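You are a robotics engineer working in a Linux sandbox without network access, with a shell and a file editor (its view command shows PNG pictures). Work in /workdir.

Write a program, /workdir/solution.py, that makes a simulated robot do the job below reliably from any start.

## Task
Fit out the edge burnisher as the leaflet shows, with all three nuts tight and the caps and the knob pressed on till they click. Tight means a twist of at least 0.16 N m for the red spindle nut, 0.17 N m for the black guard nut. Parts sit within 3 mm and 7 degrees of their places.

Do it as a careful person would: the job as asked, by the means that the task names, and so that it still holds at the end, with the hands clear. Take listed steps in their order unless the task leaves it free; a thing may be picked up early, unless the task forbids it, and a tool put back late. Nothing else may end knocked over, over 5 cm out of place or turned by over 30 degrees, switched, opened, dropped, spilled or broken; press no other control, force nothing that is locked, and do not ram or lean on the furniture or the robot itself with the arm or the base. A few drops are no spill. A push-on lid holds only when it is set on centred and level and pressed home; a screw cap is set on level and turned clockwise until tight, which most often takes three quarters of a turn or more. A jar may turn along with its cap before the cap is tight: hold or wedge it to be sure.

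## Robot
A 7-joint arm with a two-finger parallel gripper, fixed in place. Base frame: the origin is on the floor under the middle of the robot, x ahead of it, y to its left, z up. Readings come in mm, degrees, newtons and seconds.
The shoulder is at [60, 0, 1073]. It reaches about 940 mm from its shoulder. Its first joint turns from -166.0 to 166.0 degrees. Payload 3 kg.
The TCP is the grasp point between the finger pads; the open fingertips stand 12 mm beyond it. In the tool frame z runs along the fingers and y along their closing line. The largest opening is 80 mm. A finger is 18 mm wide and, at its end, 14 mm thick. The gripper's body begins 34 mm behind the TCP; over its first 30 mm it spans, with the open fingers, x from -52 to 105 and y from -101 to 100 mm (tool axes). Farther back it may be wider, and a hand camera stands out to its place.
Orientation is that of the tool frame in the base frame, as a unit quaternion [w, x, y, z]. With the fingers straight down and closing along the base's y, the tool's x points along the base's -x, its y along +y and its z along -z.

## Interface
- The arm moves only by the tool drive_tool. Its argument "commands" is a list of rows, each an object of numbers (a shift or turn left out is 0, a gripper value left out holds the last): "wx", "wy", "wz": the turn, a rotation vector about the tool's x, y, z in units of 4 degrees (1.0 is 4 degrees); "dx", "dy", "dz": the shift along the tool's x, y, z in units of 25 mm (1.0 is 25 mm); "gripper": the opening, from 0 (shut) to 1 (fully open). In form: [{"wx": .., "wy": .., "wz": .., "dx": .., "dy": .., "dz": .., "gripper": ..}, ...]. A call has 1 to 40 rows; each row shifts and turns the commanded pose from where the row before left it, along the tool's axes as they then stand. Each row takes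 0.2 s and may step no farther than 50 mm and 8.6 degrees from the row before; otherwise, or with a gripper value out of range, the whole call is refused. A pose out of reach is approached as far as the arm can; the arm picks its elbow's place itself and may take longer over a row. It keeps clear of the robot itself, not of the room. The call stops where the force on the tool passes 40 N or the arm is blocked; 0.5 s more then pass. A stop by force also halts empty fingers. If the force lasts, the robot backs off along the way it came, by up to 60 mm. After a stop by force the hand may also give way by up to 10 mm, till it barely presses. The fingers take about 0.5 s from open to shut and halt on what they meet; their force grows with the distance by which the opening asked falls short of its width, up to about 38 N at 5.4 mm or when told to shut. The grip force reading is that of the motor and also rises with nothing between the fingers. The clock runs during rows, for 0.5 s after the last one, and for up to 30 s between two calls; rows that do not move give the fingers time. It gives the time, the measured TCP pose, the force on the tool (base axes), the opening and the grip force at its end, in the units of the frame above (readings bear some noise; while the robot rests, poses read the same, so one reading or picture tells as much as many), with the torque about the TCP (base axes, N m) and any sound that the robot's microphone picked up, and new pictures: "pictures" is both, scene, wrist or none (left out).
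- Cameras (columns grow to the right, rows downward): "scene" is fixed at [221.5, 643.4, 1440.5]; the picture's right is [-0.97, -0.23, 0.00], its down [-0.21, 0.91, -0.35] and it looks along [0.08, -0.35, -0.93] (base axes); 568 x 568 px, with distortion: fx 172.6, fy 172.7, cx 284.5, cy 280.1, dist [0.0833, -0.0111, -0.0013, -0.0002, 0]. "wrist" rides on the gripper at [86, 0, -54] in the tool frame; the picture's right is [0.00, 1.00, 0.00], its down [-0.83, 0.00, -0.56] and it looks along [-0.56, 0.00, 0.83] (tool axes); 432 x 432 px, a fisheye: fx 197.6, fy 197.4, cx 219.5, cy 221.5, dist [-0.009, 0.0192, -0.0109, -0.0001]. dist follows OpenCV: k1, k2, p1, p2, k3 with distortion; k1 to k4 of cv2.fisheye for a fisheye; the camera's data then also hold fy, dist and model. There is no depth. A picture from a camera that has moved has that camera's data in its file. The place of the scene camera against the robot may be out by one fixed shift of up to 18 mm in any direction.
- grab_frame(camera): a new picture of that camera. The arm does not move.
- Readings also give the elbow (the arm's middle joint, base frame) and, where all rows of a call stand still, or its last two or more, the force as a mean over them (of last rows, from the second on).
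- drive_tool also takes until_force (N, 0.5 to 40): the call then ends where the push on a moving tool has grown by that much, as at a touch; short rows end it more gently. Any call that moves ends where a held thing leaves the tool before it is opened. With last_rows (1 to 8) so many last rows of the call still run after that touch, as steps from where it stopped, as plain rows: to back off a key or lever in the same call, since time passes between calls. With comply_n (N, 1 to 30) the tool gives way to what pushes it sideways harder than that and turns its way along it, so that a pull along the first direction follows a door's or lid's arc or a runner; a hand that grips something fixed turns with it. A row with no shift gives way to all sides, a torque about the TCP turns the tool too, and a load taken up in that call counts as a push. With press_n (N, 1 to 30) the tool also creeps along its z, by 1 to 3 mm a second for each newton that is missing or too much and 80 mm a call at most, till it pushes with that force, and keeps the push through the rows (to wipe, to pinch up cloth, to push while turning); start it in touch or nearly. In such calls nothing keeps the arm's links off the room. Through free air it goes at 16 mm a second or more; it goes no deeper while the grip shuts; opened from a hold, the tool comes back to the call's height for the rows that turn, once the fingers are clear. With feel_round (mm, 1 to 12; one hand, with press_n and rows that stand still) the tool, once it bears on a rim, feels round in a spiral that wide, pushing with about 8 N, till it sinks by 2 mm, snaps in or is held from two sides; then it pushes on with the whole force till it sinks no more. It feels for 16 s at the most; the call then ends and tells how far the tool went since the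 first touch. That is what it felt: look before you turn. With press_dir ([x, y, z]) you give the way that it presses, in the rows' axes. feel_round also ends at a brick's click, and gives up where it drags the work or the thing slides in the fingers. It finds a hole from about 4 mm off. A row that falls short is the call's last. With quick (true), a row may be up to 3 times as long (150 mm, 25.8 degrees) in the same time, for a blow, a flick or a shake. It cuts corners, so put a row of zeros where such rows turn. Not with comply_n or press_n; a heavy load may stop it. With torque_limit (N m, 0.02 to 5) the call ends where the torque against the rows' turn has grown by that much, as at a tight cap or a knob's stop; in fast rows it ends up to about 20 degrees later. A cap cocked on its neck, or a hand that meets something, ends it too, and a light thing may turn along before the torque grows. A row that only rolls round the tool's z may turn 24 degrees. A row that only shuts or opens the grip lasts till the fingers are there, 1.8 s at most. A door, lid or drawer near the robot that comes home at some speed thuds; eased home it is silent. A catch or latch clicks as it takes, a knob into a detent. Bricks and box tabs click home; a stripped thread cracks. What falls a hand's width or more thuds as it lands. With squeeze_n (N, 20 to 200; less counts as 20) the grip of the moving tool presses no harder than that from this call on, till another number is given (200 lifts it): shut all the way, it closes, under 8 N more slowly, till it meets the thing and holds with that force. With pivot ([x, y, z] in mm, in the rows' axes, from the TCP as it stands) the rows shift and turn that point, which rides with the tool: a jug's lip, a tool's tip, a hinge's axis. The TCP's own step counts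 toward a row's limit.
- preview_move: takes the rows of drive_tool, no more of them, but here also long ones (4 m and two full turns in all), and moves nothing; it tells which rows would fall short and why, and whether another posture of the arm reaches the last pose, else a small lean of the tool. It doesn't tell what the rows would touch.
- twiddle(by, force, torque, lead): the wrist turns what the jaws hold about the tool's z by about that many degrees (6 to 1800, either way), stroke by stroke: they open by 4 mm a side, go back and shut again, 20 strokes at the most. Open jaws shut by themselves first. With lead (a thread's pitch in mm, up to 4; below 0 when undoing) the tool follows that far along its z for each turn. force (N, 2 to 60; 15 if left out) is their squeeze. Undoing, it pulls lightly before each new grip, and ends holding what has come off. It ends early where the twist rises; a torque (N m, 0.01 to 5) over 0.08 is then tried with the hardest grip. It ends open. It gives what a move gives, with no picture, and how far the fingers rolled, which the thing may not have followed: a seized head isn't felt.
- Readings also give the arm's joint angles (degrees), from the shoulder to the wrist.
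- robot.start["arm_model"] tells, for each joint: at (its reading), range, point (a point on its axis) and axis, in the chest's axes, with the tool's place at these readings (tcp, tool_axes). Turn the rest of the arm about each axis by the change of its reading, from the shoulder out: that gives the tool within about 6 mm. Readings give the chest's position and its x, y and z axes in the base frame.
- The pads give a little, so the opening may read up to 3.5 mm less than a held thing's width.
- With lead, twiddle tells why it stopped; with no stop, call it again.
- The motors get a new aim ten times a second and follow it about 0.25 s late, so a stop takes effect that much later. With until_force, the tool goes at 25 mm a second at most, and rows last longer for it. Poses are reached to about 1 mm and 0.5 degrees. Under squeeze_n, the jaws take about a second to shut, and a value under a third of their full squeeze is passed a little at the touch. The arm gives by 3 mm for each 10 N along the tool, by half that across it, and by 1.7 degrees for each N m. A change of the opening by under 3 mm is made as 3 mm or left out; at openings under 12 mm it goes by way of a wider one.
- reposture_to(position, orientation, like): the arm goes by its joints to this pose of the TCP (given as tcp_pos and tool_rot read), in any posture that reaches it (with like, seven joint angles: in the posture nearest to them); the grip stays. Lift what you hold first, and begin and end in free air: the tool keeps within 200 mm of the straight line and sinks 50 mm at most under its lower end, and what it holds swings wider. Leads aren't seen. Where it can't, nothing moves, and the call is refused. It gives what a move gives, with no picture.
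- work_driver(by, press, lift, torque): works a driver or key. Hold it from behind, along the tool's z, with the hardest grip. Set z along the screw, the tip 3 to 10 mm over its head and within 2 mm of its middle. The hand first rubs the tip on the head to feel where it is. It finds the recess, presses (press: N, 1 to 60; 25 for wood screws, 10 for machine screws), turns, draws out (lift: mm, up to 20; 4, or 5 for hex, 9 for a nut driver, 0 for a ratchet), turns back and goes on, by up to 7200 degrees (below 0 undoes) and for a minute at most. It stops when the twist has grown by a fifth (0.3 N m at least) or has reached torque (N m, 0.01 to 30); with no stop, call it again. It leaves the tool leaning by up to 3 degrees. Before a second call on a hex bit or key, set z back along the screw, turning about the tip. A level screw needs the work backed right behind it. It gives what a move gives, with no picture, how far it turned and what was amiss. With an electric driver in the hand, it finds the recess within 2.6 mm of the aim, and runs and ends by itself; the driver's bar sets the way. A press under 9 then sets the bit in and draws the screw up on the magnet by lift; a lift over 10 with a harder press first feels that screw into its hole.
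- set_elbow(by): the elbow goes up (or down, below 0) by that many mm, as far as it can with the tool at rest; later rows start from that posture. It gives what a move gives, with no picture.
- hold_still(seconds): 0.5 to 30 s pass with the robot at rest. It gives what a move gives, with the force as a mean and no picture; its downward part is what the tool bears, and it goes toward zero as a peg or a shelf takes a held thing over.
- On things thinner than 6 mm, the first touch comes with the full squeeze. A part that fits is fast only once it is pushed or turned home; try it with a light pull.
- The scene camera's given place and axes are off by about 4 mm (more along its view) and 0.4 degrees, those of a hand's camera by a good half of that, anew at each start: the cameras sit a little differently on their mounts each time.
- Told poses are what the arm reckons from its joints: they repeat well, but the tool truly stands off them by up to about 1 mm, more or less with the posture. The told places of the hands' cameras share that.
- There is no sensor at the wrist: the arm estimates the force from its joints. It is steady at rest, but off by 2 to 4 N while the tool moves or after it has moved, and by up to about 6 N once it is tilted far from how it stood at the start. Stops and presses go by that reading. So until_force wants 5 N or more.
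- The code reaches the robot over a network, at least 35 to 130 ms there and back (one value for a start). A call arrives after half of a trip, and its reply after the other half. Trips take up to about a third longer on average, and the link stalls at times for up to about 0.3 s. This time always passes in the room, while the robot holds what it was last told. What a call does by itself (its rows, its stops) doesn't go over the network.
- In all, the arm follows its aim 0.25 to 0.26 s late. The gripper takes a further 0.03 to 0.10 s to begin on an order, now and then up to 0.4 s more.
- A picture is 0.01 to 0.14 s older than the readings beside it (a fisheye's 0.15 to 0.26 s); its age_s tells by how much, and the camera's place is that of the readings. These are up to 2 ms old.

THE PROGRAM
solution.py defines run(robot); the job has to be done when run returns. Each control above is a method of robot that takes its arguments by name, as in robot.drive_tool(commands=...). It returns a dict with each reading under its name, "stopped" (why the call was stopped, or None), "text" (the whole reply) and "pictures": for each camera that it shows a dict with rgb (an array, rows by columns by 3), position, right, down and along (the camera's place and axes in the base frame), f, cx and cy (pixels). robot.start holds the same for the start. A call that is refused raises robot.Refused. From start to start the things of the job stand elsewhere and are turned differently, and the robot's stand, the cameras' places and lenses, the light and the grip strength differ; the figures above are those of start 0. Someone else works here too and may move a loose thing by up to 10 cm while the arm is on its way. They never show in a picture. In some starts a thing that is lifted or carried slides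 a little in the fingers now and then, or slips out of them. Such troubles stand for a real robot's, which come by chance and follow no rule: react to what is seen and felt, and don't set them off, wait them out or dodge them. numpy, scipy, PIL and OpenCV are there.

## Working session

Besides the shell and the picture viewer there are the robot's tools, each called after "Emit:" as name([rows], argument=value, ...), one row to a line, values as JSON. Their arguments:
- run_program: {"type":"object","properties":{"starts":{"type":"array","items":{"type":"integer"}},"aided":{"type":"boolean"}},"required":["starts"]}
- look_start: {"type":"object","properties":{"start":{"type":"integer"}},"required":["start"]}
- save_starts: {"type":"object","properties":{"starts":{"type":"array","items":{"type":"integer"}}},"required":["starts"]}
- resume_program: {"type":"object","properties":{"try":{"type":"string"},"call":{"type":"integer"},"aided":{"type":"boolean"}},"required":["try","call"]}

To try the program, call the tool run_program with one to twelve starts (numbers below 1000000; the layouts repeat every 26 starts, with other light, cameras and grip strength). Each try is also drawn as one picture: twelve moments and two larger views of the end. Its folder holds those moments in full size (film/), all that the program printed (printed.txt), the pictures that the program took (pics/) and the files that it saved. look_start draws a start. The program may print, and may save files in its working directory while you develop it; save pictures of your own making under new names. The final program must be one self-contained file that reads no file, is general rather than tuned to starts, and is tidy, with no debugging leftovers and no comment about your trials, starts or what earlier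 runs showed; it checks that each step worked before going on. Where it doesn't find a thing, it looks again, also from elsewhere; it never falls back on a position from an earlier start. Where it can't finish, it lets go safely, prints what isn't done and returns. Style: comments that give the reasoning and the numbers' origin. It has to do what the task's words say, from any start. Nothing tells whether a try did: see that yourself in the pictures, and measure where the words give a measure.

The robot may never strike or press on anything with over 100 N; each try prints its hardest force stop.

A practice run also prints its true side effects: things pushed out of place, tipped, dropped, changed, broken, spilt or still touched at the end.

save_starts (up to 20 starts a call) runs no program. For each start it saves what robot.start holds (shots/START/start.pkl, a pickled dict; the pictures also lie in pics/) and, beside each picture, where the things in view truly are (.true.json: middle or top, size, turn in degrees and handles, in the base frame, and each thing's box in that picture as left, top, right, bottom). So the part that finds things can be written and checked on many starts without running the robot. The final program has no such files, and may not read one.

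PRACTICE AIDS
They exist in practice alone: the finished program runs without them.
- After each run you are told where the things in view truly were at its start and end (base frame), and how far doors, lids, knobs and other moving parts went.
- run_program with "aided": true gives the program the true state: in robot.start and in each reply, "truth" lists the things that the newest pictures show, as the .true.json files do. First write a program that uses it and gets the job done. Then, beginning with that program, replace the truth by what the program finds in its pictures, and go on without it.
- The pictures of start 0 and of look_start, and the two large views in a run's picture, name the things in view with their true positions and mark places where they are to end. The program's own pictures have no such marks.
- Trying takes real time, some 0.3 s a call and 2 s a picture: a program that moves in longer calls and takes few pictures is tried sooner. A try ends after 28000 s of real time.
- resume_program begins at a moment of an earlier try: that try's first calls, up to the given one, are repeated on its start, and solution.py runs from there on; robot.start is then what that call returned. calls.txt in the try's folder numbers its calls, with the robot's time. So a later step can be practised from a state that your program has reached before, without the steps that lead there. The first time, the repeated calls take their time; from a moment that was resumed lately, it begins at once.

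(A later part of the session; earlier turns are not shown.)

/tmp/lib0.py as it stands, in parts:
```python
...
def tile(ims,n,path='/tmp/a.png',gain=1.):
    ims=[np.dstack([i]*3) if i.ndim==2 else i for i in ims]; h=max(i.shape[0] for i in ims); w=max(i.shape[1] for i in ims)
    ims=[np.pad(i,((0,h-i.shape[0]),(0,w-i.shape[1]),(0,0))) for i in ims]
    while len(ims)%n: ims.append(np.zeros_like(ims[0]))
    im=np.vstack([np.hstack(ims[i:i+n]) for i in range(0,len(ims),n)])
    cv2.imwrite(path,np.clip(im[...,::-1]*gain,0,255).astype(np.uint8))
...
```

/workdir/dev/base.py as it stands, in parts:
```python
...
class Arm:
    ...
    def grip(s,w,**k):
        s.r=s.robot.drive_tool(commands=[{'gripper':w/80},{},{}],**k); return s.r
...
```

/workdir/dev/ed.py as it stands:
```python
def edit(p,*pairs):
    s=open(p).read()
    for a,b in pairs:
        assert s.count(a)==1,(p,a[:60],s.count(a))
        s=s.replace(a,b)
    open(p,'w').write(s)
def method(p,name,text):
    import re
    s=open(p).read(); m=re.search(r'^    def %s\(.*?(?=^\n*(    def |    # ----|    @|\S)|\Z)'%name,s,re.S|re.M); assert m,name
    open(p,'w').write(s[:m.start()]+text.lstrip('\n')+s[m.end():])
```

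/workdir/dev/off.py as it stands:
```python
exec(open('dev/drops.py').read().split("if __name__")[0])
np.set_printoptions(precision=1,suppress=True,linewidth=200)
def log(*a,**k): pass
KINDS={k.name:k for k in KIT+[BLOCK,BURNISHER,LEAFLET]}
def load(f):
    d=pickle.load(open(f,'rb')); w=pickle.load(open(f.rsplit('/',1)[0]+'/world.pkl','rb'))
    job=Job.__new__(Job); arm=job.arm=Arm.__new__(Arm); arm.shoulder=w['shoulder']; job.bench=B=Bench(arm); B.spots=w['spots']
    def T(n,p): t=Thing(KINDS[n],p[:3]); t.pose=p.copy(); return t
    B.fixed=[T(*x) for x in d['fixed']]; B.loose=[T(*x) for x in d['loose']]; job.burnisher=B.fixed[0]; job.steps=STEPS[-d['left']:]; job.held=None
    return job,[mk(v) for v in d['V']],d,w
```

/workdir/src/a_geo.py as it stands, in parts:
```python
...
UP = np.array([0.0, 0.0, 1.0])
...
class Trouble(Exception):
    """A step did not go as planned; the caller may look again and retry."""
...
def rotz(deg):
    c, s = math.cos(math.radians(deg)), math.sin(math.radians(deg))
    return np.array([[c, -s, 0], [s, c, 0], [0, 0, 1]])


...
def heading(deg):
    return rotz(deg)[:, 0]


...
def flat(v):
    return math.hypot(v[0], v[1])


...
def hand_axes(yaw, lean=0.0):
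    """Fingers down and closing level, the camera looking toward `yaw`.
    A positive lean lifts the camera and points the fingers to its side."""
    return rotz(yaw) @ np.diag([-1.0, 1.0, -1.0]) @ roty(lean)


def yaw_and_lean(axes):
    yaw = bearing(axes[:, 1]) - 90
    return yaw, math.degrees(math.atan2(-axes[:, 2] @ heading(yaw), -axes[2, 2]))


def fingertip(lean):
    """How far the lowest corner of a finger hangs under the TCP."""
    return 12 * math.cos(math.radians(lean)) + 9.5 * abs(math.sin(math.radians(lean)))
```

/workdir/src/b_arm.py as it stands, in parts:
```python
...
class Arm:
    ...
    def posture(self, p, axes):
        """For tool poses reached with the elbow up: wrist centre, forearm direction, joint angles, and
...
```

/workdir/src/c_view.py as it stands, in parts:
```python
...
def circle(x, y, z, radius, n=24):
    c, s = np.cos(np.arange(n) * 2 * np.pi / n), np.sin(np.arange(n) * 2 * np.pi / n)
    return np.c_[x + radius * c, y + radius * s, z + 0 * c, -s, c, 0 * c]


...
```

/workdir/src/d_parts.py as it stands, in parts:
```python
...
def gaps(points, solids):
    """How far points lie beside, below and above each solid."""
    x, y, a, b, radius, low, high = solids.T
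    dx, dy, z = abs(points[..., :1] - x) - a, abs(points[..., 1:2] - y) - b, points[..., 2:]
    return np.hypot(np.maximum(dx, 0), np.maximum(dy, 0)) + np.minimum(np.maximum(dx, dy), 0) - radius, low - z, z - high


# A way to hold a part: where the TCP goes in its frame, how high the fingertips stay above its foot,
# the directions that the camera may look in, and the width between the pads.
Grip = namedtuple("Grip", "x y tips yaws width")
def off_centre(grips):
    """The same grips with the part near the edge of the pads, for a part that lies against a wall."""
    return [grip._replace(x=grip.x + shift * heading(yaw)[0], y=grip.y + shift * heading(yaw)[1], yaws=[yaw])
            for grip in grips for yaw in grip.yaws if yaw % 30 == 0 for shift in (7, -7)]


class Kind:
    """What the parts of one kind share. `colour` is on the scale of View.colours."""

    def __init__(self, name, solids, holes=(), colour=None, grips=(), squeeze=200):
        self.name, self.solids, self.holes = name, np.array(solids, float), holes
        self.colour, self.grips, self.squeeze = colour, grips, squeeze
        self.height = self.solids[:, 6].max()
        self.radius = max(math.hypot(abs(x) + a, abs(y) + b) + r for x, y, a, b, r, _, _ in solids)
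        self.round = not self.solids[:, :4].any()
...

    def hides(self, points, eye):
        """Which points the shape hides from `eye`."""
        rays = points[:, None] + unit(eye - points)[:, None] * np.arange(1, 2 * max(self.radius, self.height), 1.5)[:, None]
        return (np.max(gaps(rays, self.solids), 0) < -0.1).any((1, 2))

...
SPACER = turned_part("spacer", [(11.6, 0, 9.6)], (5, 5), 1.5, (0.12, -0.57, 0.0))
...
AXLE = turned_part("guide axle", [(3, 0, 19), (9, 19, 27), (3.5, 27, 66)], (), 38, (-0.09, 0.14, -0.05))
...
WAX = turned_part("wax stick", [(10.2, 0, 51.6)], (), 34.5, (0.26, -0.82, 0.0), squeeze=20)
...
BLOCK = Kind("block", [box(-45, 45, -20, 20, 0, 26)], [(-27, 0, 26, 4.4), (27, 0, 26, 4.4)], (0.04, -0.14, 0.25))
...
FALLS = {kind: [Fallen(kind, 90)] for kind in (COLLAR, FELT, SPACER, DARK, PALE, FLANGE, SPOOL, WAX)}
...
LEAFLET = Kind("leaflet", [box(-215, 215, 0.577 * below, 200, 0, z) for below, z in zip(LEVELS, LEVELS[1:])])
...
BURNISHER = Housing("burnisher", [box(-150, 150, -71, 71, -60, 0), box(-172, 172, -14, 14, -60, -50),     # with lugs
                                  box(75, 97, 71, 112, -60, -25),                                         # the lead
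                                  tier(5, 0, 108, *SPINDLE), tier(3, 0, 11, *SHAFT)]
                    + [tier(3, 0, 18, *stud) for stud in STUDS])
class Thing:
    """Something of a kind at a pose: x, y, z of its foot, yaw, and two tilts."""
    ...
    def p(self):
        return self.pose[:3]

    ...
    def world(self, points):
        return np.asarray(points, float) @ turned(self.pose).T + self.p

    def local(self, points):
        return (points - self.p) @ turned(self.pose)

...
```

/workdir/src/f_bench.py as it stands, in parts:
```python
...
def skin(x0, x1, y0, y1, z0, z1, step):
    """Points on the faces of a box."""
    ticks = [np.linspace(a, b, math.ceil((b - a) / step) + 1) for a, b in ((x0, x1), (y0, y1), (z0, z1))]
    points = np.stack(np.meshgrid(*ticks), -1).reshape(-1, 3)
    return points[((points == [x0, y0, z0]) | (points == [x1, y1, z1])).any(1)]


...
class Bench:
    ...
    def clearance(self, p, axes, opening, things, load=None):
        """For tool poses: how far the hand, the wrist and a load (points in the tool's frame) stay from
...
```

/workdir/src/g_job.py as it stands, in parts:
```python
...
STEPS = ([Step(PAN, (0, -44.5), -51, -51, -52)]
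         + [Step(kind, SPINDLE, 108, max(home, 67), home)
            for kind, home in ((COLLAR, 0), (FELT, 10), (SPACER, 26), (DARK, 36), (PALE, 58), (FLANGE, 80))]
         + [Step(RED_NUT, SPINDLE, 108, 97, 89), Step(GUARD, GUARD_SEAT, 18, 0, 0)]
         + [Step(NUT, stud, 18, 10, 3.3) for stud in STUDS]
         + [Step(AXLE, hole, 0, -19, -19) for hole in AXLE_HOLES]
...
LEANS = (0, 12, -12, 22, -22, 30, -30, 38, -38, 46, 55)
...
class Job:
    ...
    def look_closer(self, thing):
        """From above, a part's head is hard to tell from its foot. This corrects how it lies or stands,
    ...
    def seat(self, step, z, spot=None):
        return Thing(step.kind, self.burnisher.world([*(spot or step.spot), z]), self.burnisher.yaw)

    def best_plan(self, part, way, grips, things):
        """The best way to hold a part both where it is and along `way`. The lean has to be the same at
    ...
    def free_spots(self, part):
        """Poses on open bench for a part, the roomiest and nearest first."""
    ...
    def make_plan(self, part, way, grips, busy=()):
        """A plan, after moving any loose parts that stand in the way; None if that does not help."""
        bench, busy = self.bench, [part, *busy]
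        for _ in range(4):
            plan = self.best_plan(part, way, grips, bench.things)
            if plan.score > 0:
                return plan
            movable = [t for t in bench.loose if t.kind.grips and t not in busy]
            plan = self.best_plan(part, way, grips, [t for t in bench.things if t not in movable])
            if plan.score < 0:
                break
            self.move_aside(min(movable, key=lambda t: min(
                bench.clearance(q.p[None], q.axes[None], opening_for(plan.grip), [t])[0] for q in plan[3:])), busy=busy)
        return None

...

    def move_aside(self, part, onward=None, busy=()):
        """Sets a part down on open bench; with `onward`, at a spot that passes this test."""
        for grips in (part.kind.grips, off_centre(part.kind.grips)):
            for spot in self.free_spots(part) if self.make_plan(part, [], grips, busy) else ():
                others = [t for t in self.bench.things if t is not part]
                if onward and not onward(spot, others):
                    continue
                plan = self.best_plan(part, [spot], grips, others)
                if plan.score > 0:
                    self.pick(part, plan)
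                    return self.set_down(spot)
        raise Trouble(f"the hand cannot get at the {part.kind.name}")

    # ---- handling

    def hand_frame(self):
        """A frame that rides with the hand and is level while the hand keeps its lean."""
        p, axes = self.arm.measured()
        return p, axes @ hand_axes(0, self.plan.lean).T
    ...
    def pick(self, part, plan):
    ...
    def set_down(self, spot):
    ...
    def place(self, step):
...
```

```bash
cd /workdir; cat dev/drops.py | head -40; cat dev/py; grep -n "TROUBLE\|new \|closer\|resurvey\|NEW\|heard" runs/044_start68/log.txt | cut -c1-220 | sed -n 1,40p; echo; grep -n "TROUBLE\|new \|closer\|resurvey\|NEW\|heard" runs/044_start69/log.txt | cut -c1-220 | sed -n 1,50p
```

```text
exec(open('dev/lib.py').read())
def mk(d):
    v=View.__new__(View); v.rgb,v.width,v.p,v.axes,v.f,v.centre,v.k=[d[k] for k in 'rgb width p axes f centre k'.split()]; v.told=(v.p,v.axes); return v
if __name__=='__main__':
    ims=[]
    for f in sorted(glob.glob('runs/037_*/close*.pkl')):
        d=pickle.load(open(f,'rb')); t=d['truth']
        if not any(w in t[0] for w in sys.argv[1:]) or abs(t[1][2]-740-t[3][2]/2)<1.2: continue
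        for v in d['V'][:3]:
            r=max(t[3])/2+2; im=crop(mk(v),np.array(t[1])+r*np.array([[1,0,0],[-1,0,0],[0,1,0],[0,-1,0]]),120,4,False).copy()
            cv2.putText(im,f[14:16]+':'+f[-6:-4]+' '+str(round(t[1][2]-740)),(2,10),0,.35,(255,255,0)); ims.append(im)
    tile(ims,12)
#!/bin/sh
cd /workdir; OMP_NUM_THREADS=1 OPENBLAS_NUM_THREADS=1 exec python3 "$@"
6:124 c62  TROUBLE dust pan: the spacer has been moved at [307.15 413.17 806.39] [64.91 -0.03] [51.3 19.4 6.8 140.3 -6.3 20.5 -1.3]
9:170 c94  new spacer 0 True [359.53 397.97 740 -45.02 0 0]
10:170 c94  new dust pan 87 False [306.53 764.87 740 41.35 0 0]
11:170 c94  new wax socket 90 False [582.71 417.68 740 217.69 0 0]
13:214 c100 p002 closer 0.42 ERR [-0.4 0.8 -0.2]
15:229 c108 p003 closer 0.39 ERR [-2.3 2.3 0]
17:251 c118 p004 closer 0.49 ERR [-2 1.5 0]
18:251 c118  resurvey 
23:286 c130  NEW grey dust pan [-82 721 842] [80 103 34] tcp [290 733 792]
24:292 c133  NEW grey dust pan [-90 757 782] [80 103 34] tcp [-74 687 866]
30:328 c150  NEW grey dust pan [300 441 841] [80 103 34] tcp [-134 761 789]
40:375 c175  NEW steel drive collar [392 533 940] [36 36 10] tcp [224 521 781]
50:420 c204  NEW white felt wheel [392 533 943] [56 56 16] tcp [4 632 779]
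60:462 c230  NEW brass wheel spacer [391 533 941] [24 23 10] tcp [360 397 780]
70:505 c257  NEW dark wide-groove wheel [390 533 947] [54 54 22] tcp [106 765 779]
80:547 c284  NEW pale three-groove wheel [391 532 947] [46 46 22] tcp [113 653 778]
90:590 c309  NEW black top flange [392 533 940] [32 32 9] tcp [473 635 778]
100:624 c328  NEW red spindle nut [391 532 943] [30 30 15] tcp [416 716 782]
118:821 c360  NEW yellow guard [426 568 980] [170 30 92] tcp [762 353 844]
119:826 c361  NEW yellow guard [427 568 875] [170 30 92] tcp [422 564 1014]
129:861 c385  NEW black guard nut [474 521 929] [25 25 15] tcp [337 337 783]
152:1605 c708  NEW steel guide axle [523 353 749] [18 18 67] tcp [608 25 814]
154:1605 c708  heard: thud
155:1608 c708  TROUBLE guide axle: stopped in row 15: the held thing left the tool at [465.1 394.3 892] [-239.33 0.2] [29.9 18.2 14.5 124 -7.6 38.5 -71.2]
158:1656 c743  new guide axle 98 False [522.81 351.33 740 19.74 0 0]
159:1656 c743  new guide axle 0 True [600.68 539.82 740 -45.02 0 0]
160:1656 c743  new wax socket 0 True [585.41 412.96 740 -45.02 0 0]
162:1702 c751 p065 closer 0.25 ERR [1.9 -3.2 1.5]
164:1709 c754 p066 closer 0.44 ERR [-0.1 -0.3 0]
166:1724 c762 p067 closer 0.45 ERR [-0 1.3 0]
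167:1724 c762  resurvey 
171:1751 c776  NEW steel guide axle [410 447 876] [18 18 67] tcp [600 539 815]
178:1770 c789  TROUBLE guide axle: the hand cannot get at the guide axle at [410.84 445.72 861.67] [-225.08 0.12] [38.1 22 13.5 123.8 -9.2 34.8 -76.6]
181:1818 c821  new guide axle 98 False [522.7 351.79 740 19.75 0 0]
182:1818 c821  new wax socket 0 True [585.54 413.11 740 -45.02 0 0]
184:1865 c829 p073 closer 0.32 ERR [111.2 -94.1 -64.5]
186:1882 c837 p074 closer 0.48 ERR [-8 -0.7 -4.2]
187:1882 c837  resurvey 
188:1882 c837  TROUBLE guide axle: the hand cannot get at the guide axle at [635.58 463.26 809.91] [-135.01 -0.02] [36.8 53.1 2.7 76.3 -2.6 50.7 -184.9]
191:1946 c873  new guide axle 98 False [522.99 351.71 740 19.04 0 0]

7:128 c69  NEW pale three-groove wheel [270 566 836] [46 46 22] tcp [360 379 780]
12:160 c87  NEW steel drive collar [666 114 830] [36 36 10] tcp [400 314 779]
18:195 c103  NEW grey dust pan [219 613 791] [80 103 34] tcp [300 740 788]
20:196 c103  TROUBLE dust pan: stopped in row 5: the held thing left the tool at [300.9 740.3 952.8] [-17.83 -0.11] [79.2 52.8 -13.1 56.1 10.8 72.1 85.7]
22:196 c104  NEW grey dust pan [152 668 757] [80 103 34] tcp [301 740 953]
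24:242 c138  new dust pan 0 False [152.32 668.2 740 28.39 0 0]
26:304 c154 p009 closer 0.52 ERR [0.2 0.2 0]
27:304 c154  resurvey 
32:344 c166  NEW grey dust pan [405 335 839] [80 103 34] tcp [173 629 789]
36:355 c173  TROUBLE dust pan: the pan does not go in at [374.69 304.15 771.79] [45.02 -0.23] [45.8 21.1 -1.4 147.2 1.6 11.5 -2.1]
38:357 c176  NEW grey dust pan [214 708 839] [80 103 34] tcp [375 304 786]
41:412 c212  new dust pan 87 False [213.14 707.53 740 134.68 0 0]
43:478 c230 p014 closer 0.53 ERR [-0.4 0.3 0]
44:478 c230  resurvey 
52:525 c249  TROUBLE dust pan: the pan does not go in at [374.61 303.98 773.1] [45.03 -0.2] [44.8 20.9 -0.6 147.3 0.7 11.6 -1.5]
56:583 c290  new dust pan 0 False [211.7 707.85 740 315.64 0 0]
58:644 c306 p019 closer 0.55 ERR [-0.3 0 0]
59:644 c306  resurvey 
73:723 c342  NEW steel drive collar [498 427 936] [36 36 10] tcp [666 115 779]
83:758 c365  NEW white felt wheel [496 427 943] [56 56 16] tcp [505 613 779]
93:801 c396  NEW brass wheel spacer [383 410 751] [24 23 10] tcp [272 386 778]
95:801 c396  heard: thud, thud
96:804 c396  TROUBLE spacer: stopped in row 11: the held thing left the tool at [450.6 426.1 950.3] [88.87 -0.24] [53.1 13.5 -5.8 120 1.9 46.3 -42.8]
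99:848 c431  new spacer 90 False [383.72 410.65 740 112.07 0 0]
101:878 c439 p037 closer 0.57 ERR [2.2 1.4 0.6]
102:878 c439  resurvey 
103:878 c439  TROUBLE spacer: the hand cannot get at the spacer at [320.31 384.82 809.88] [22.09 0.02] [68 17.3 -10.5 143.5 9.8 19.8 26.6]
106:936 c473  new spacer 90 False [383.37 410.6 740 289.09 0 0]
108:952 c476 p038 closer 0.59 ERR [1.8 0.9 0.6]
109:952 c476  resurvey 
110:952 c476  TROUBLE spacer: the hand cannot get at the spacer at [318.68 387.96 810.15] [19.13 0.07] [53.6 17 2.3 143.3 -1.4 19.8 38]
113:1011 c512  new spacer 90 False [383.2 410.57 740 292.23 0 0]
115:1036 c518 p039 closer 0.57 ERR [1.4 1.2 0.6]
116:1036 c518  resurvey 
117:1036 c518  TROUBLE spacer: the hand cannot get at the spacer at [475.89 510.74 870.18] [-132.86 -0.01] [47.4 33.2 3.8 102.2 -3.1 44.7 -174.1]
120:1102 c554  new spacer 90 False [383.93 410.55 740 112.21 0 0]
122:1130 c560 p040 closer 0.62 ERR [1.1 0.9 0.6]
123:1130 c560  resurvey 
124:1130 c560  TROUBLE spacer: the hand cannot get at the spacer at [320.47 384.49 810.03] [22.23 -0.03] [65.6 17.1 -8.4 143.7 7.3 19.5 28.5]
127:1189 c594  new spacer 90 False [383.82 411.05 740 109.23 0 0]
129:1205 c597 p041 closer 0.58 ERR [2 1.5 0.6]
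130:1205 c597  resurvey 
131:1205 c597  TROUBLE spacer: the hand cannot get at the spacer at [318.76 388.16 809.88] [19.23 0.04] [60.1 17.1 -3.2 143.3 2.8 19.8 35.1]
134:1263 c631  new spacer 90 False [383.39 410.66 740 -67.27 0 0]
136:1287 c637 p042 closer 0.59 ERR [1.1 0.9 0.6]
137:1287 c637  resurvey 
138:1287 c637  TROUBLE spacer: the hand cannot get at the spacer at [475.34 511.91 870.06] [-132.37 -0.06] [36.9 34.5 15.6 101.5 -12.1 45.7 -169]
141:1344 c669  new spacer 90 False [382.94 410.85 740 -64.79 0 0]
143:1366 c675 p043 closer 0.58 ERR [1.8 1.3 0.6]
144:1366 c675  resurvey 
```

```bash
cd /workdir; cat dev/lib.py | head -30; cat dev/ed.py; cat > dev/skew.py <<'E'
exec(open('dev/off.py').read())
import time
def askew(kind, step=10):
    pts = np.vstack([skin(x - a - r, x + a + r, y - b - r, y + b + r, low, high, 2) for x, y, a, b, r, low, high in kind.solids])
    out=[]
    for x,y,tips in {g[:3] for g in kind.grips}:
        for yaw in range(0,180,step):
            along,across,z=((pts-[x,y,tips])@rotz(yaw)).T
            band=across[(abs(along)<11)&(abs(across)<40)&(z>0)]
            if np.ptp(band)<68:
                c=np.array([x,y,0])+heading(yaw+90)*(band.max()+band.min())/2
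                out.append(Grip(c[0],c[1],tips,(yaw,yaw+180),np.ptp(band)))
    return out
def offc(grips):
    return [grip._replace(x=grip.x + shift * heading(grip.yaws[0])[0], y=grip.y + shift * heading(grip.yaws[0])[1]) for grip in grips for shift in (7,-7)]
if __name__=='__main__':
  for f,kind,pose in (('runs/044_start68/s0821.pkl',FALLS[AXLE][0],[522.7,351.8,740,19.7]),('runs/044_start69/s0473.pkl',FALLS[SPACER][0],[383.4,410.6,740,112])):
    job,V,d,w=load(f); B=job.bench
    B.loose=[t for t in B.loose if flat(t.p-pose[:3])>10]
    part=Thing(kind,pose[:3],pose[3]); B.loose.append(part)
    print(job.burnisher.local(part.p), part.yaw-job.burnisher.yaw,[(t.kind.name,job.burnisher.local(t.p),round(t.yaw-job.burnisher.yaw)) for t in B.things if flat(t.p-part.p)<150])
    for name,G in (('own',kind.grips),('off',off_centre(kind.grips)),('skew',askew(kind)),('skewoff',offc(askew(kind)))):
        for things in (B.things,[t for t in B.things if not t.kind.grips or t in B.fixed]):
            t0=time.time(); p=job.best_plan(part,[],G,things); print(name,len(G),p.score,p.grip,p.lean,round(time.time()-t0,1))
E
dev/py dev/skew.py
```

```text
import glob,pickle,sys,json
for f in sorted(glob.glob('/workdir/src/[a-s]_*.py')): exec(compile(open(f).read(),f,'exec'))
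def tile(ims,n,path='/tmp/a.png',gain=1.):
    ims=[np.dstack([i]*3) if i.ndim==2 else i for i in ims]; h=max(i.shape[0] for i in ims); w=max(i.shape[1] for i in ims)
    ims=[np.pad(i,((0,h-i.shape[0]),(0,w-i.shape[1]),(0,0))) for i in ims]
    while len(ims)%n: ims.append(np.zeros_like(ims[0]))
    im=np.vstack([np.hstack(ims[i:i+n]) for i in range(0,len(ims),n)])
    cv2.imwrite(path,np.clip(im[...,::-1]*gain,0,255).astype(np.uint8))
def views(d): return [View(v['shot'],v['width']) for v in d['V']]
def lv(f):
    d=pickle.load(open(f,'rb')); v=View(d,d['width']); w,x,y,z=d['rot']; v.tcp=np.array(d['tcp']); v.hand=Rotation.from_quat([x,y,z,w]).as_matrix(); return v
def crop(v,P,size=240,pad=8,mark=True):
    px=v.project(P); lo,hi=px.min(0)-pad,px.max(0)+pad; c=(lo+hi)/2; k=size/max(hi-lo)
    M=np.array([[k,0,size/2-k*c[0]],[0,k,size/2-k*c[1]]]); im=cv2.warpAffine(v.rgb,M,(size,size),flags=cv2.INTER_CUBIC); im=np.clip(im*(110/max(np.median(im),40)),0,255).astype(np.uint8)
    if mark:
        for q in (px-c)*k+size/2: cv2.circle(im,tuple(int(round(t)) for t in q),1,(0,255,0),-1)
    return im
KIT=[s.kind for s in STEPS]
def edit(p,*pairs):
    s=open(p).read()
    for a,b in pairs:
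        assert s.count(a)==1,(p,a[:60],s.count(a))
        s=s.replace(a,b)
    open(p,'w').write(s)
def method(p,name,text):
    import re
    s=open(p).read(); m=re.search(r'^    def %s\(.*?(?=^\n*(    def |    # ----|    @|\S)|\Z)'%name,s,re.S|re.M); assert m,name
    open(p,'w').write(s[:m.start()]+text.lstrip('\n')+s[m.end():])
[220.9 -32.5 -60. ] 64.72020650638788 [('guide axle', array([ 75., -45., -19.]), 0), ('wax stick', array([ 243.3, -175.4,  -60. ]), 0), ('block', array([264.8,  -5.5, -60. ]), -1), ('wax socket', array([222.9,  56.4, -60. ]), 0), ('guide axle', array([220.9, -32.5, -60. ]), 65)]
own 5 -1 None None 0.9
own 5 -1 None None 0.8
off 20 -1 None None 2.1
off 20 -1 None None 2.2
skew 90 13.132855512372387 Grip(x=np.float64(-2.892099079578795), y=np.float64(17.8215106641153), tips=1.5, yaws=(130, 310), width=np.float64(33.9082821914006)) -12 12.8
skew 90 13.132855512372387 Grip(x=np.float64(-2.892099079578795), y=np.float64(17.8215106641153), tips=1.5, yaws=(130, 310), width=np.float64(33.9082821914006)) -12 11.9
skewoff 180 12.542947908129271 Grip(x=np.float64(-3.499999999999996), y=np.float64(22.8445095210136), tips=1.5, yaws=(120, 300), width=np.float64(19.920311062165666)) 12 24.0
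skewoff 180 12.542947908129271 Grip(x=np.float64(-3.499999999999996), y=np.float64(22.8445095210136), tips=1.5, yaws=(120, 300), width=np.float64(19.920311062165666)) 12 28.2
[-69.1 -89.6 -60. ] 156.9661297707223 [('burnisher', array([0., 0., 0.]), 0), ('dust pan', array([ -0. , -44.5, -52. ]), 0), ('drive collar', array([-0. ,  2.5,  0. ]), 0), ('felt wheel', array([-0. ,  2.5, 10. ]), 0), ('spindle nut', array([-192.6, -136.3,  -60. ]), 0), ('wax socket', array([ -51.9, -208.8,  -60. ]), 0), ('spacer', array([-69.1, -89.6, -60. ]), 157)]
own 3 -1 None None 0.5
own 3 -1 None None 0.4
off 12 -1 None None 0.8
off 12 -1 None None 0.5
skew 36 4.323883351056534 Grip(x=np.float64(-0.5785088487178859), y=np.float64(1.8379124991752496), tips=1.5, yaws=(110, 290), width=np.float64(25.0842621781595)) 22 5.4
skew 36 4.323883351056534 Grip(x=np.float64(-0.5785088487178859), y=np.float64(1.8379124991752496), tips=1.5, yaws=(110, 290), width=np.float64(25.0842621781595)) 22 4.9
skewoff 72 11.198244682251644 Grip(x=np.float64(-2.972649851997567), y=np.float64(8.415760844676608), tips=1.5, yaws=(110, 290), width=np.float64(25.0842621781595)) 22 11.6
skewoff 72 11.198244682251644 Grip(x=np.float64(-2.972649851997567), y=np.float64(8.415760844676608), tips=1.5, yaws=(110, 290), width=np.float64(25.0842621781595)) 22 7.1
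```

```bash
cd /workdir; cp -r src src_044; cat > /tmp/e.py <<'E'
exec(open('dev/ed.py').read())
s=open('src/d_parts.py').read()
a=s.index('# A way to hold a part'); b=s.index('class Kind:')
s=s[:a]+'''# A way to hold a part: where the TCP goes in its frame, how high the fingertips stay above its foot, the
# directions that the camera may look in, the width between the pads, and by how much that may shrink.
Grip = namedtuple("Grip", "x y tips yaws width play", defaults=[0])


'''+s[b:]
open('src/d_parts.py','w').write(s)
edit('src/d_parts.py',('''    def hides(self, points, eye):''','''    def makeshift_grips(self, skew):
        """For a part that lies against a wall: its grips, also with the part near the edge of the pads,
        and with the fingers askew. These need a wider opening, and square the part up as they close."""
        cos, tan = math.cos(math.radians(skew)), math.tan(math.radians(skew))
        for grip in self.grips:
            width = min(grip.width / cos + 20 * tan, 2 * self.radius)
            for yaw in {yaw + side * skew for yaw in grip.yaws if yaw % 30 == 0 and yaw < 180 for side in (1, -1)}:
                for x, y, _ in np.outer((0, 7, -7), heading(yaw)):
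                    yield Grip(grip.x + x, grip.y + y, grip.tips, (yaw, yaw + 180), width, width - grip.width)

    def hides(self, points, eye):'''))
method('src/g_job.py','move_aside','''
    def move_aside(self, part, onward=None, busy=()):
        """Sets a part down on open bench; with `onward`, at a spot that passes this test."""
        for grips in (part.kind.grips, *(list(part.kind.makeshift_grips(skew)) for skew in (0, 10, 20, 30, 40))):
            for spot in self.free_spots(part) if self.make_plan(part, [], grips, busy) else ():
                others = [t for t in self.bench.things if t is not part]
                if onward and not onward(spot, others):
                    continue
                plan = self.best_plan(part, [spot], grips, others)
                if plan.score > 0:
                    self.pick(part, plan)
                    spot.pose[3] = yaw_and_lean(plan.place.axes)[0] + self.held.yaw
                    self.set_down(spot)
                    if plan.grip.play:
                        self.look_closer(spot)
                    return spot
        raise Trouble(f"the hand cannot get at the {part.kind.name}")
''')
E
python3 /tmp/e.py; cat > dev/stat.py <<'E'
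exec(open('dev/off.py').read())
import time
rng=np.random.default_rng(int(sys.argv[1])); out=[]
files=[sorted(glob.glob(d+'/s0*.pkl'))[0] for d in sorted(glob.glob('runs/044_start*'))]
t0=time.time()
while time.time()-t0<500:
    f=files[rng.integers(len(files))]; job,V,d,w=load(f); B=job.bench
    n=rng.integers(20); kind=STEPS[n].kind
    B.loose=[Thing(BLOCK,p[:3],p[3]) for nm,p in w['loose'] if nm=='block']
    B.fixed+= [job.seat(s,s.home) for s in STEPS[:n]]
    ks=[kind,*FALLS[kind]] if kind not in (AXLE,WAX) else FALLS[kind]; k=ks[rng.integers(len(ks))]
    pts=np.vstack([skin(x-a,x+a,y-b,y+b,lo,hi,4) if not r else circle(x,y,lo,r)[:,:3] for x,y,a,b,r,lo,hi in k.solids])
    while 1:
        part=Thing(k,job.burnisher.world([rng.uniform(-330,330),rng.uniform(-200,260),-60]),job.burnisher.yaw+(0 if k.round else rng.uniform(0,360)))
        g=[(np.max(gaps(t.local(part.world(pts)+0.5*UP),t.kind.solids),0).min(),t.kind.name) for t in B.things]
        if 0<min(g)[0]<6: break
    res=-1
    for i,G in enumerate((k.grips,*(list(k.makeshift_grips(s)) for s in (0,10,20,30,40)))):
        if job.best_plan(part,[],G,B.things).score>0: res=i; break
    print(res,f[14:16],n,kind.name,getattr(k,'turn',0),min(g)[1],round(min(g)[0]),job.burnisher.local(part.p)[:2],round(part.yaw-job.burnisher.yaw),flush=True)
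E
(dev/py dev/stat.py 1 > /tmp/s1 & dev/py dev/stat.py 2 > /tmp/s2; wait); cat /tmp/s1 /tmp/s2 | cut -d' ' -f1 | sort | uniq -c; grep -h '^-1' /tmp/s1 /tmp/s2
```

```text
     59 -1
     86 0
     32 1
     15 2
     13 3
      4 4
      3 5
-1 64 10 guard nut 90 burnisher 5 [167.3  47.5] 0
-1 71 16 axle cap 0 leaflet 2 [-11.7 211.6] 0
-1 41 19 wax stick 90 leaflet 1 [-24.3 206.9] 114
-1 63 16 axle cap 0 burnisher 5 [ 69.1 -84.3] 0
-1 61 15 axle cap 0 burnisher 3 [161.3  45.1] 0
-1 66 4 dark wheel 90 leaflet 1 [-299.6  225.2] 150
-1 65 10 guard nut 90 dust pan 6 [ 54.6 -90.7] 0
-1 65 16 axle cap 0 dust pan 4 [-14.9 -83.2] 0
-1 62 11 guide axle 98 leaflet 6 [-169.2  218. ] 216
-1 71 15 axle cap 0 burnisher 2 [160.2 -44.5] 0
-1 62 7 spindle nut 35 leaflet 6 [299.3 238.3] 247
-1 66 15 axle cap 0 leaflet 5 [-117.3  238.7] 0
-1 65 7 spindle nut 35 leaflet 5 [-63.3 167.7] 181
-1 61 9 guard nut 90 leaflet 3 [123.1 237.4] 0
-1 65 13 guide spool 0 burnisher 2 [-61.9  85.5] 0
-1 68 5 pale wheel 90 leaflet 5 [-143.6  214.5] 6
-1 61 13 guide spool 0 leaflet 4 [157.7 239. ] 0
-1 62 17 speed knob 0 leaflet 5 [147.9 218.2] 0
-1 69 7 spindle nut 90 block 2 [235.  -43.2] 121
-1 69 1 drive collar 0 burnisher 5 [-18.9 -94.1] 0
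-1 64 19 wax stick 90 burnisher 1 [148.9  94.2] 121
-1 61 9 guard nut 90 burnisher 0 [-57.7 -82.8] 145
-1 70 15 axle cap 0 block 3 [249.3  24.8] 0
-1 69 9 guard nut 90 burnisher 0 [162.8 -25.9] 353
-1 64 12 guide axle 98 leaflet 5 [223.7 238.6] 251
-1 63 9 guard nut 90 dust pan 3 [ 42.2 -88.4] 0
-1 61 11 guide axle 98 leaflet 2 [ 68.  223.2] 153
-1 66 4 dark wheel 90 leaflet 5 [-282.7  215.4] 306
-1 64 11 guide axle 98 leaflet 2 [ 14.2 181.9] 195
-1 64 18 wax socket 0 leaflet 5 [ 17.5 193.6] 0
-1 62 19 wax stick 90 burnisher 1 [-135.    99.5] 343
-1 62 5 pale wheel 0 leaflet 4 [251.4 223.5] 0
-1 68 15 axle cap 0 burnisher 4 [109.7  82.8] 0
-1 64 17 speed knob 90 burnisher 2 [-44.1  86.4] 0
-1 69 12 guide axle 98 dust pan 5 [-30.9 -98.1] 59
-1 69 15 axle cap 90 burnisher 2 [159.4  38.3] 0
-1 65 4 dark wheel 0 leaflet 0 [-274.7  204.2] 0
-1 66 15 axle cap 0 burnisher 5 [-146.3   83.8] 0
-1 65 11 guide axle 98 leaflet 3 [-24.2 183.3] 97
-1 61 10 guard nut 45 burnisher 4 [170.6 -43.9] 327
-1 64 12 guide axle 98 dust pan 1 [ 32.5 -95.6] 256
-1 64 11 guide axle 98 leaflet 0 [221.  255.4] 340
-1 68 9 guard nut 90 leaflet 5 [-134.2  220.9] 0
-1 64 12 guide axle 98 leaflet 0 [121.7 214.8] 73
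-1 66 8 guard 98 burnisher 3 [ 14.8 154.2] 208
-1 62 6 top flange 0 leaflet 5 [ 57.6 202.2] 0
-1 66 17 speed knob 90 burnisher 2 [123.9  88.1] 286
-1 70 14 guide spool 0 leaflet 0 [319.1 258.2] 0
-1 62 8 guard 98 leaflet 2 [-195.   173.4] 263
-1 71 2 felt wheel 90 burnisher 5 [41.8 99.9] 156
-1 64 17 speed knob 90 dust pan 4 [ 39.5 -87.8] 356
-1 68 16 axle cap 90 burnisher 2 [121.2  80.4] 0
-1 70 0 dust pan 87 burnisher 3 [134.1 132.6] 191
-1 68 15 axle cap 90 burnisher 1 [-91.7 -79.5] 0
-1 71 7 spindle nut 90 leaflet 6 [-267.1  247.3] 80
-1 65 19 wax stick 90 burnisher 6 [ -1.4 105.2] 162
-1 70 6 top flange 0 burnisher 1 [57.8 88.1] 0
-1 61 7 spindle nut 0 burnisher 3 [ 57.8 105.8] 0
-1 65 15 axle cap 90 dust pan 3 [ -5.5 -84.7] 0
```

```bash
cd /workdir; cat > dev/dropstat.py <<'E'
exec(open('dev/off.py').read())
import re,os
n=0;runs=0;seen=set()
for d in sorted(glob.glob('runs/0[34]*_start*')):
    if not os.path.exists(d+'/log.txt') or not os.path.exists(d+'/world.pkl'): continue
    L=open(d+'/log.txt').read().split('\n'); w=pickle.load(open(d+'/world.pkl','rb')); runs+=1
    def T(k,p): t=Thing(k,p[:3]); t.pose=np.r_[p,0,0][:6].copy(); return t
    F=[T(BURNISHER,w['fixed'][0])]+[T(LEAFLET,p) for p in w['fixed'][1:2]]+[T(BLOCK,p) for nm,p in w['loose'] if nm=='block']
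    for i,l in enumerate(L):
        if 'TROUBLE' in l and ('left the tool' in l or 'has slipped' in l):
            nm=l.split('TROUBLE ')[1].split(':')[0]; got=[]
            for m in L[i+1:i+30]:
                if 'resurvey' in m: break
                r=re.search(r' new (.*?) (\d+) (True|False) \[(.*)\]',m)
                if r and r[1]==nm:
                    p=np.array(r[4].split(),float); g=min((gaps(t.local(p[:3]),t.kind.solids)[0].min(),t.kind.name) for t in F)
                    got.append(f"{r[2]} {F[0].local(p[:3]).round()} {g[1][:5]} {g[0]:.0f}")
            print(d[5:],nm,'|',' ; '.join(got))
print(runs)
E
dev/py dev/dropstat.py
```

```text
033_start32 felt wheel | 
033_start37 dust pan | 
033_start37 dark wheel | 
036_start33 pale wheel | 
036_start33 pale wheel | 
036_start33 wax stick | 
036_start36 dark wheel | 
036_start39 dust pan | 
036_start39 dust pan | 
036_start39 guard | 
036_start39 guard | 
036_start39 wax socket | 
039_start33 drive collar | 90 [ 670. -216.  -60.] block 401
039_start42 dust pan | 0 [-223.  106.  -60.] burni 81
039_start42 dark wheel | 0 [-361.  -17.  -60.] burni 189
039_start42 spindle nut | 0 [-113.  149.  -60.] leafl 58
039_start44 dust pan | 0 [-308.   25.  -60.] burni 137
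039_start44 drive collar | 90 [ 670. -217.  -60.] block 407
039_start54 guard | 0 [275. 122. -60.] block 108
039_start55 pale wheel | 0 [-481.   73.  -60.] burni 315
039_start55 pale wheel | 0 [-480.   72.  -60.] burni 313
039_start55 spindle nut | 0 [-314. -102.  -60.] burni 167
039_start55 guard nut | 0 [143. 101. -60.] burni 30
039_start55 guide axle | 0 [ 693. -214.  -60.] block 426
039_start55 wax stick | 90 [ 194. -102.  -60.] burni 54
041_start44 guard nut | 0 [212. 179. -60.] leafl 14
042_start44 wax socket | 90 [-309.  -35.  -60.] leafl 94
043_start60 drive collar | 0 [-353. -217.  -60.] burni 251
043_start60 spindle nut | 0 [-174. -146.  -60.] burni 79
044_start61 felt wheel | 0 [-180.   13.  -60.] burni 8
044_start64 top flange | 0 [-269. -159.  -60.] burni 148
044_start64 guard | 0 [ 469. -107.  -60.] block 179
044_start65 guard | 90 [-349.  -91.  -60.] burni 192
044_start65 axle cap | 0 [161. 134. -60.] burni 64 ; 90 [ 420. -201.  -60.] block 207
044_start65 axle cap | 0 [423. -59. -60.] block 117
044_start68 guide axle | 98 [221. -33. -60.] block 7 ; 0 [143. 156. -60.] burni 63
044_start69 dust pan | 0 [-415.  -71.  -60.] burni 249
044_start69 spacer | 90 [-69. -89. -60.] burni 18
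044_start70 dust pan | 87 [-368.   11.  -60.] burni 196
044_start70 guide axle | 98 [215.  14. -60.] block 5
044_start70 wax stick | 0 [370.  57. -60.] block 74
65
```

```bash
cd /workdir; cat > dev/stat2.py <<'E'
exec(open('dev/off.py').read())
import time
files=[sorted(glob.glob(d+'/s0*.pkl'))[0] for d in sorted(glob.glob('runs/044_start*'))]
def cases(seed):
    rng=np.random.default_rng(seed)
    for l in open(f'/tmp/s{seed}'):
        f=files[rng.integers(len(files))]; job,V,d,w=load(f); B=job.bench
        n=rng.integers(20); kind=STEPS[n].kind
        B.loose=[Thing(BLOCK,p[:3],p[3]) for nm,p in w['loose'] if nm=='block']
        B.fixed+= [job.seat(s,s.home) for s in STEPS[:n]]
        ks=[kind,*FALLS[kind]] if kind not in (AXLE,WAX) else FALLS[kind]; k=ks[rng.integers(len(ks))]
        pts=np.vstack([skin(x-a,x+a,y-b,y+b,lo,hi,4) if not r else circle(x,y,lo,r)[:,:3] for x,y,a,b,r,lo,hi in k.solids])
        while 1:
            part=Thing(k,job.burnisher.world([rng.uniform(-330,330),rng.uniform(-200,260),-60]),job.burnisher.yaw+(0 if k.round else rng.uniform(0,360)))
            g=[(np.max(gaps(t.local(part.world(pts)+0.5*UP),t.kind.solids),0).min(),t.kind.name) for t in B.things]
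            if 0<min(g)[0]<6: break
        if l.startswith('-1'): yield job,part,l.strip()
def best(job,part,grips,leans=LEANS,extra=12):
    B=job.bench; out=(-99,)
    for lean in leans:
        for g in grips:
            p=np.tile(part.world([g.x,g.y,g.tips+fingertip(lean)]),(len(g.yaws),1)); axes=np.array([hand_axes(part.yaw+y,lean) for y in g.yaws])
            ok=np.min([job.arm.posture(q,axes)[3] for q in (p,p*[1,1,0]+960*UP)],0)>2
            if ok.any():
                c=B.clearance(p[ok],axes[ok],min(80,g.width+extra),B.things); out=max(out,(round(float(c.max()),1),lean,round(float(np.array(g.yaws)[ok][c.argmax()]+part.yaw-job.burnisher.yaw)%360)))
    return out
if __name__=='__main__':
  for job,part,l in cases(int(sys.argv[1])):
    k=part.kind
    G=[g for s in ((0,) if k.round else (0,20,40)) for g in k.makeshift_grips(s)]
    top=[Grip(x,y,k.height-1,range(0,360,15),0) for x,y in ((0,0),(9,0),(-9,0),(0,9),(0,-9))]
    print(l[3:],'| grip',best(job,part,G,(0,15,-15,30,-30,46),6),'top',best(job,part,top,(0,15,-15,30,-30,46),0),round(flat(part.p-job.arm.shoulder)),flush=True)
E
(timeout 560 dev/py dev/stat2.py 1 > /tmp/r1 & timeout 560 dev/py dev/stat2.py 2 > /tmp/r2; wait); cat /tmp/r1 /tmp/r2
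```

```text
64 10 guard nut 90 burnisher 5 [167.3  47.5] 0 | grip (4.1, 30, 0) top (14.0, 15, 0) 722
71 16 axle cap 0 leaflet 2 [-11.7 211.6] 0 | grip (-3.5, 0, 90) top (0.6, -15, 120) 785
41 19 wax stick 90 leaflet 1 [-24.3 206.9] 114 | grip (-3.0, 0, 94) top (8.4, -15, 69) 768
63 16 axle cap 0 burnisher 5 [ 69.1 -84.3] 0 | grip (-3.6, 15, 270) top (-2.3, 15, 255) 529
61 15 axle cap 0 burnisher 3 [161.3  45.1] 0 | grip (5.8, 15, 0) top (8.0, 15, 0) 706
66 4 dark wheel 90 leaflet 1 [-299.6  225.2] 150 | grip (-99,) top (-99,) 967
65 10 guard nut 90 dust pan 6 [ 54.6 -90.7] 0 | grip (2.1, 15, 270) top (13.4, 15, 270) 568
65 16 axle cap 0 dust pan 4 [-14.9 -83.2] 0 | grip (-8.8, -15, 90) top (-5.6, -15, 90) 578
62 11 guide axle 98 leaflet 6 [-169.2  218. ] 216 | grip (-33.2, 46, 286) top (-99,) 902
71 15 axle cap 0 burnisher 2 [160.2 -44.5] 0 | grip (5.0, -15, 180) top (7.0, -15, 180) 514
62 7 spindle nut 35 leaflet 6 [299.3 238.3] 247 | grip (-99,) top (-99,) 933
66 15 axle cap 0 leaflet 5 [-117.3  238.7] 0 | grip (-27.3, 30, 300) top (-15.1, 30, 270) 867
65 7 spindle nut 35 leaflet 5 [-63.3 167.7] 181 | grip (-12.9, 15, 251) top (2.2, 30, 241) 833
61 9 guard nut 90 leaflet 3 [123.1 237.4] 0 | grip (-42.0, 46, 240) top (-16.9, -30, 90) 876
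65 13 guide spool 0 burnisher 2 [-61.9  85.5] 0 | grip (-1.4, 0, 90) top (4.7, 0, 285) 751
68 5 pale wheel 90 leaflet 5 [-143.6  214.5] 6 | grip (-7.8, 46, 256) top (19.4, 46, 261) 871
61 13 guide spool 0 leaflet 4 [157.7 239. ] 0 | grip (-37.0, 46, 240) top (-23.3, 46, 240) 888
62 17 speed knob 0 leaflet 5 [147.9 218.2] 0 | grip (-45.0, 46, 240) top (-17.9, 30, 270) 883
69 7 spindle nut 90 block 2 [235.  -43.2] 121 | grip (-0.5, 30, 51) top (17.6, 15, 91) 615
69 1 drive collar 0 burnisher 5 [-18.9 -94.1] 0 | grip (-3.6, 0, 90) top (-1.6, 0, 90) 515
64 19 wax stick 90 burnisher 1 [148.9  94.2] 121 | grip (1.4, 0, 51) top (10.8, 0, 256) 761
61 9 guard nut 90 burnisher 0 [-57.7 -82.8] 145 | grip (2.1, 15, 275) top (7.3, 0, 85) 528
70 15 axle cap 0 block 3 [249.3  24.8] 0 | grip (-2.7, 30, 90) top (5.1, 30, 180) 638
69 9 guard nut 90 burnisher 0 [162.8 -25.9] 353 | grip (-6.0, 30, 353) top (9.2, 0, 353) 607
64 12 guide axle 98 leaflet 5 [223.7 238.6] 251 | grip (-99,) top (-99,) 921
63 9 guard nut 90 dust pan 3 [ 42.2 -88.4] 0 | grip (-7.2, 15, 270) top (4.6, 0, 90) 522
61 11 guide axle 98 leaflet 2 [ 68.  223.2] 153 | grip (-4.3, -15, 103) top (12.9, -30, 123) 850
66 4 dark wheel 90 leaflet 5 [-282.7  215.4] 306 | grip (-99,) top (-99,) 949
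64 11 guide axle 98 leaflet 2 [ 14.2 181.9] 195 | grip (-6.8, -15, 145) top (6.7, -15, 120) 825
64 18 wax socket 0 leaflet 5 [ 17.5 193.6] 0 | grip (6.2, -15, 120) top (14.1, -15, 120) 837
62 19 wax stick 90 burnisher 1 [-135.    99.5] 343 | grip (1.5, 0, 113) top (12.3, 0, 283) 779
62 5 pale wheel 0 leaflet 4 [251.4 223.5] 0 | grip (-99,) top (-99,) 906
68 15 axle cap 0 burnisher 4 [109.7  82.8] 0 | grip (-10.7, 15, 60) top (-3.8, 15, 75) 692
64 17 speed knob 90 burnisher 2 [-44.1  86.4] 0 | grip (3.1, 15, 90) top (3.1, 15, 90) 727
69 12 guide axle 98 dust pan 5 [-30.9 -98.1] 59 | grip (2.5, -15, 79) top (9.2, -15, 89) 511
69 15 axle cap 90 burnisher 2 [159.4  38.3] 0 | grip (-1.0, 46, 0) top (6.1, 15, 0) 668
65 4 dark wheel 0 leaflet 0 [-274.7  204.2] 0 | grip (-99,) top (-99,) 919
66 15 axle cap 0 burnisher 5 [-146.3   83.8] 0 | grip (-0.2, 0, 90) top (1.8, 0, 90) 760
65 11 guide axle 98 leaflet 3 [-24.2 183.3] 97 | grip (-18.2, -15, 97) top (-1.4, -15, 127) 844
61 10 guard nut 45 burnisher 4 [170.6 -43.9] 327 | grip (2.0, 30, 347) top (17.6, 0, 177) 629
64 12 guide axle 98 dust pan 1 [ 32.5 -95.6] 256 | grip (-3.0, 0, 96) top (8.7, -15, 91) 551
64 11 guide axle 98 leaflet 0 [221.  255.4] 340 | grip (-99,) top (-99,) 936
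68 9 guard nut 90 leaflet 5 [-134.2  220.9] 0 | grip (-36.7, 46, 270) top (-2.6, 46, 255) 875
64 12 guide axle 98 leaflet 0 [121.7 214.8] 73 | grip (-24.9, 46, 293) top (-3.3, 46, 298) 873
66 8 guard 98 burnisher 3 [ 14.8 154.2] 208 | grip (-5.3, 0, 278) top (42.5, 15, 103) 727
62 6 top flange 0 leaflet 5 [ 57.6 202.2] 0 | grip (-2.6, -30, 120) top (3.5, -30, 120) 861
66 17 speed knob 90 burnisher 2 [123.9  88.1] 286 | grip (0.2, 15, 56) top (9.7, 30, 91) 622
70 14 guide spool 0 leaflet 0 [319.1 258.2] 0 | grip (-58.5, 46, 240) top (-12.7, 46, 285) 880
62 8 guard 98 leaflet 2 [-195.   173.4] 263 | grip (-17.8, 46, 313) top (46.1, -30, 83) 865
71 2 felt wheel 90 burnisher 5 [41.8 99.9] 156 | grip (-0.2, 0, 116) top (26.2, 0, 276) 666
64 17 speed knob 90 dust pan 4 [ 39.5 -87.8] 356 | grip (-8.1, 0, 86) top (8.4, -15, 86) 560
68 16 axle cap 90 burnisher 2 [121.2  80.4] 0 | grip (-7.9, 15, 60) top (-1.0, 15, 60) 689
70 0 dust pan 87 burnisher 3 [134.1 132.6] 191 | grip (2.4, 30, 81) top (34.4, 0, 101) 706
68 15 axle cap 90 burnisher 1 [-91.7 -79.5] 0 | grip (-8.7, 0, 270) top (0.3, 15, 285) 579
71 7 spindle nut 90 leaflet 6 [-267.1  247.3] 80 | grip (-99,) top (-99,) 904
65 19 wax stick 90 burnisher 6 [ -1.4 105.2] 162 | grip (-8.1, -15, 272) top (6.2, 0, 267) 765
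70 6 top flange 0 burnisher 1 [57.8 88.1] 0 | grip (-10.6, 30, 90) top (0.2, 30, 90) 651
61 7 spindle nut 0 burnisher 3 [ 57.8 105.8] 0 | grip (-8.7, 0, 90) top (1.7, 15, 105) 733
65 15 axle cap 90 dust pan 3 [ -5.5 -84.7] 0 | grip (-6.3, -15, 90) top (-8.6, 0, 120) 576
```

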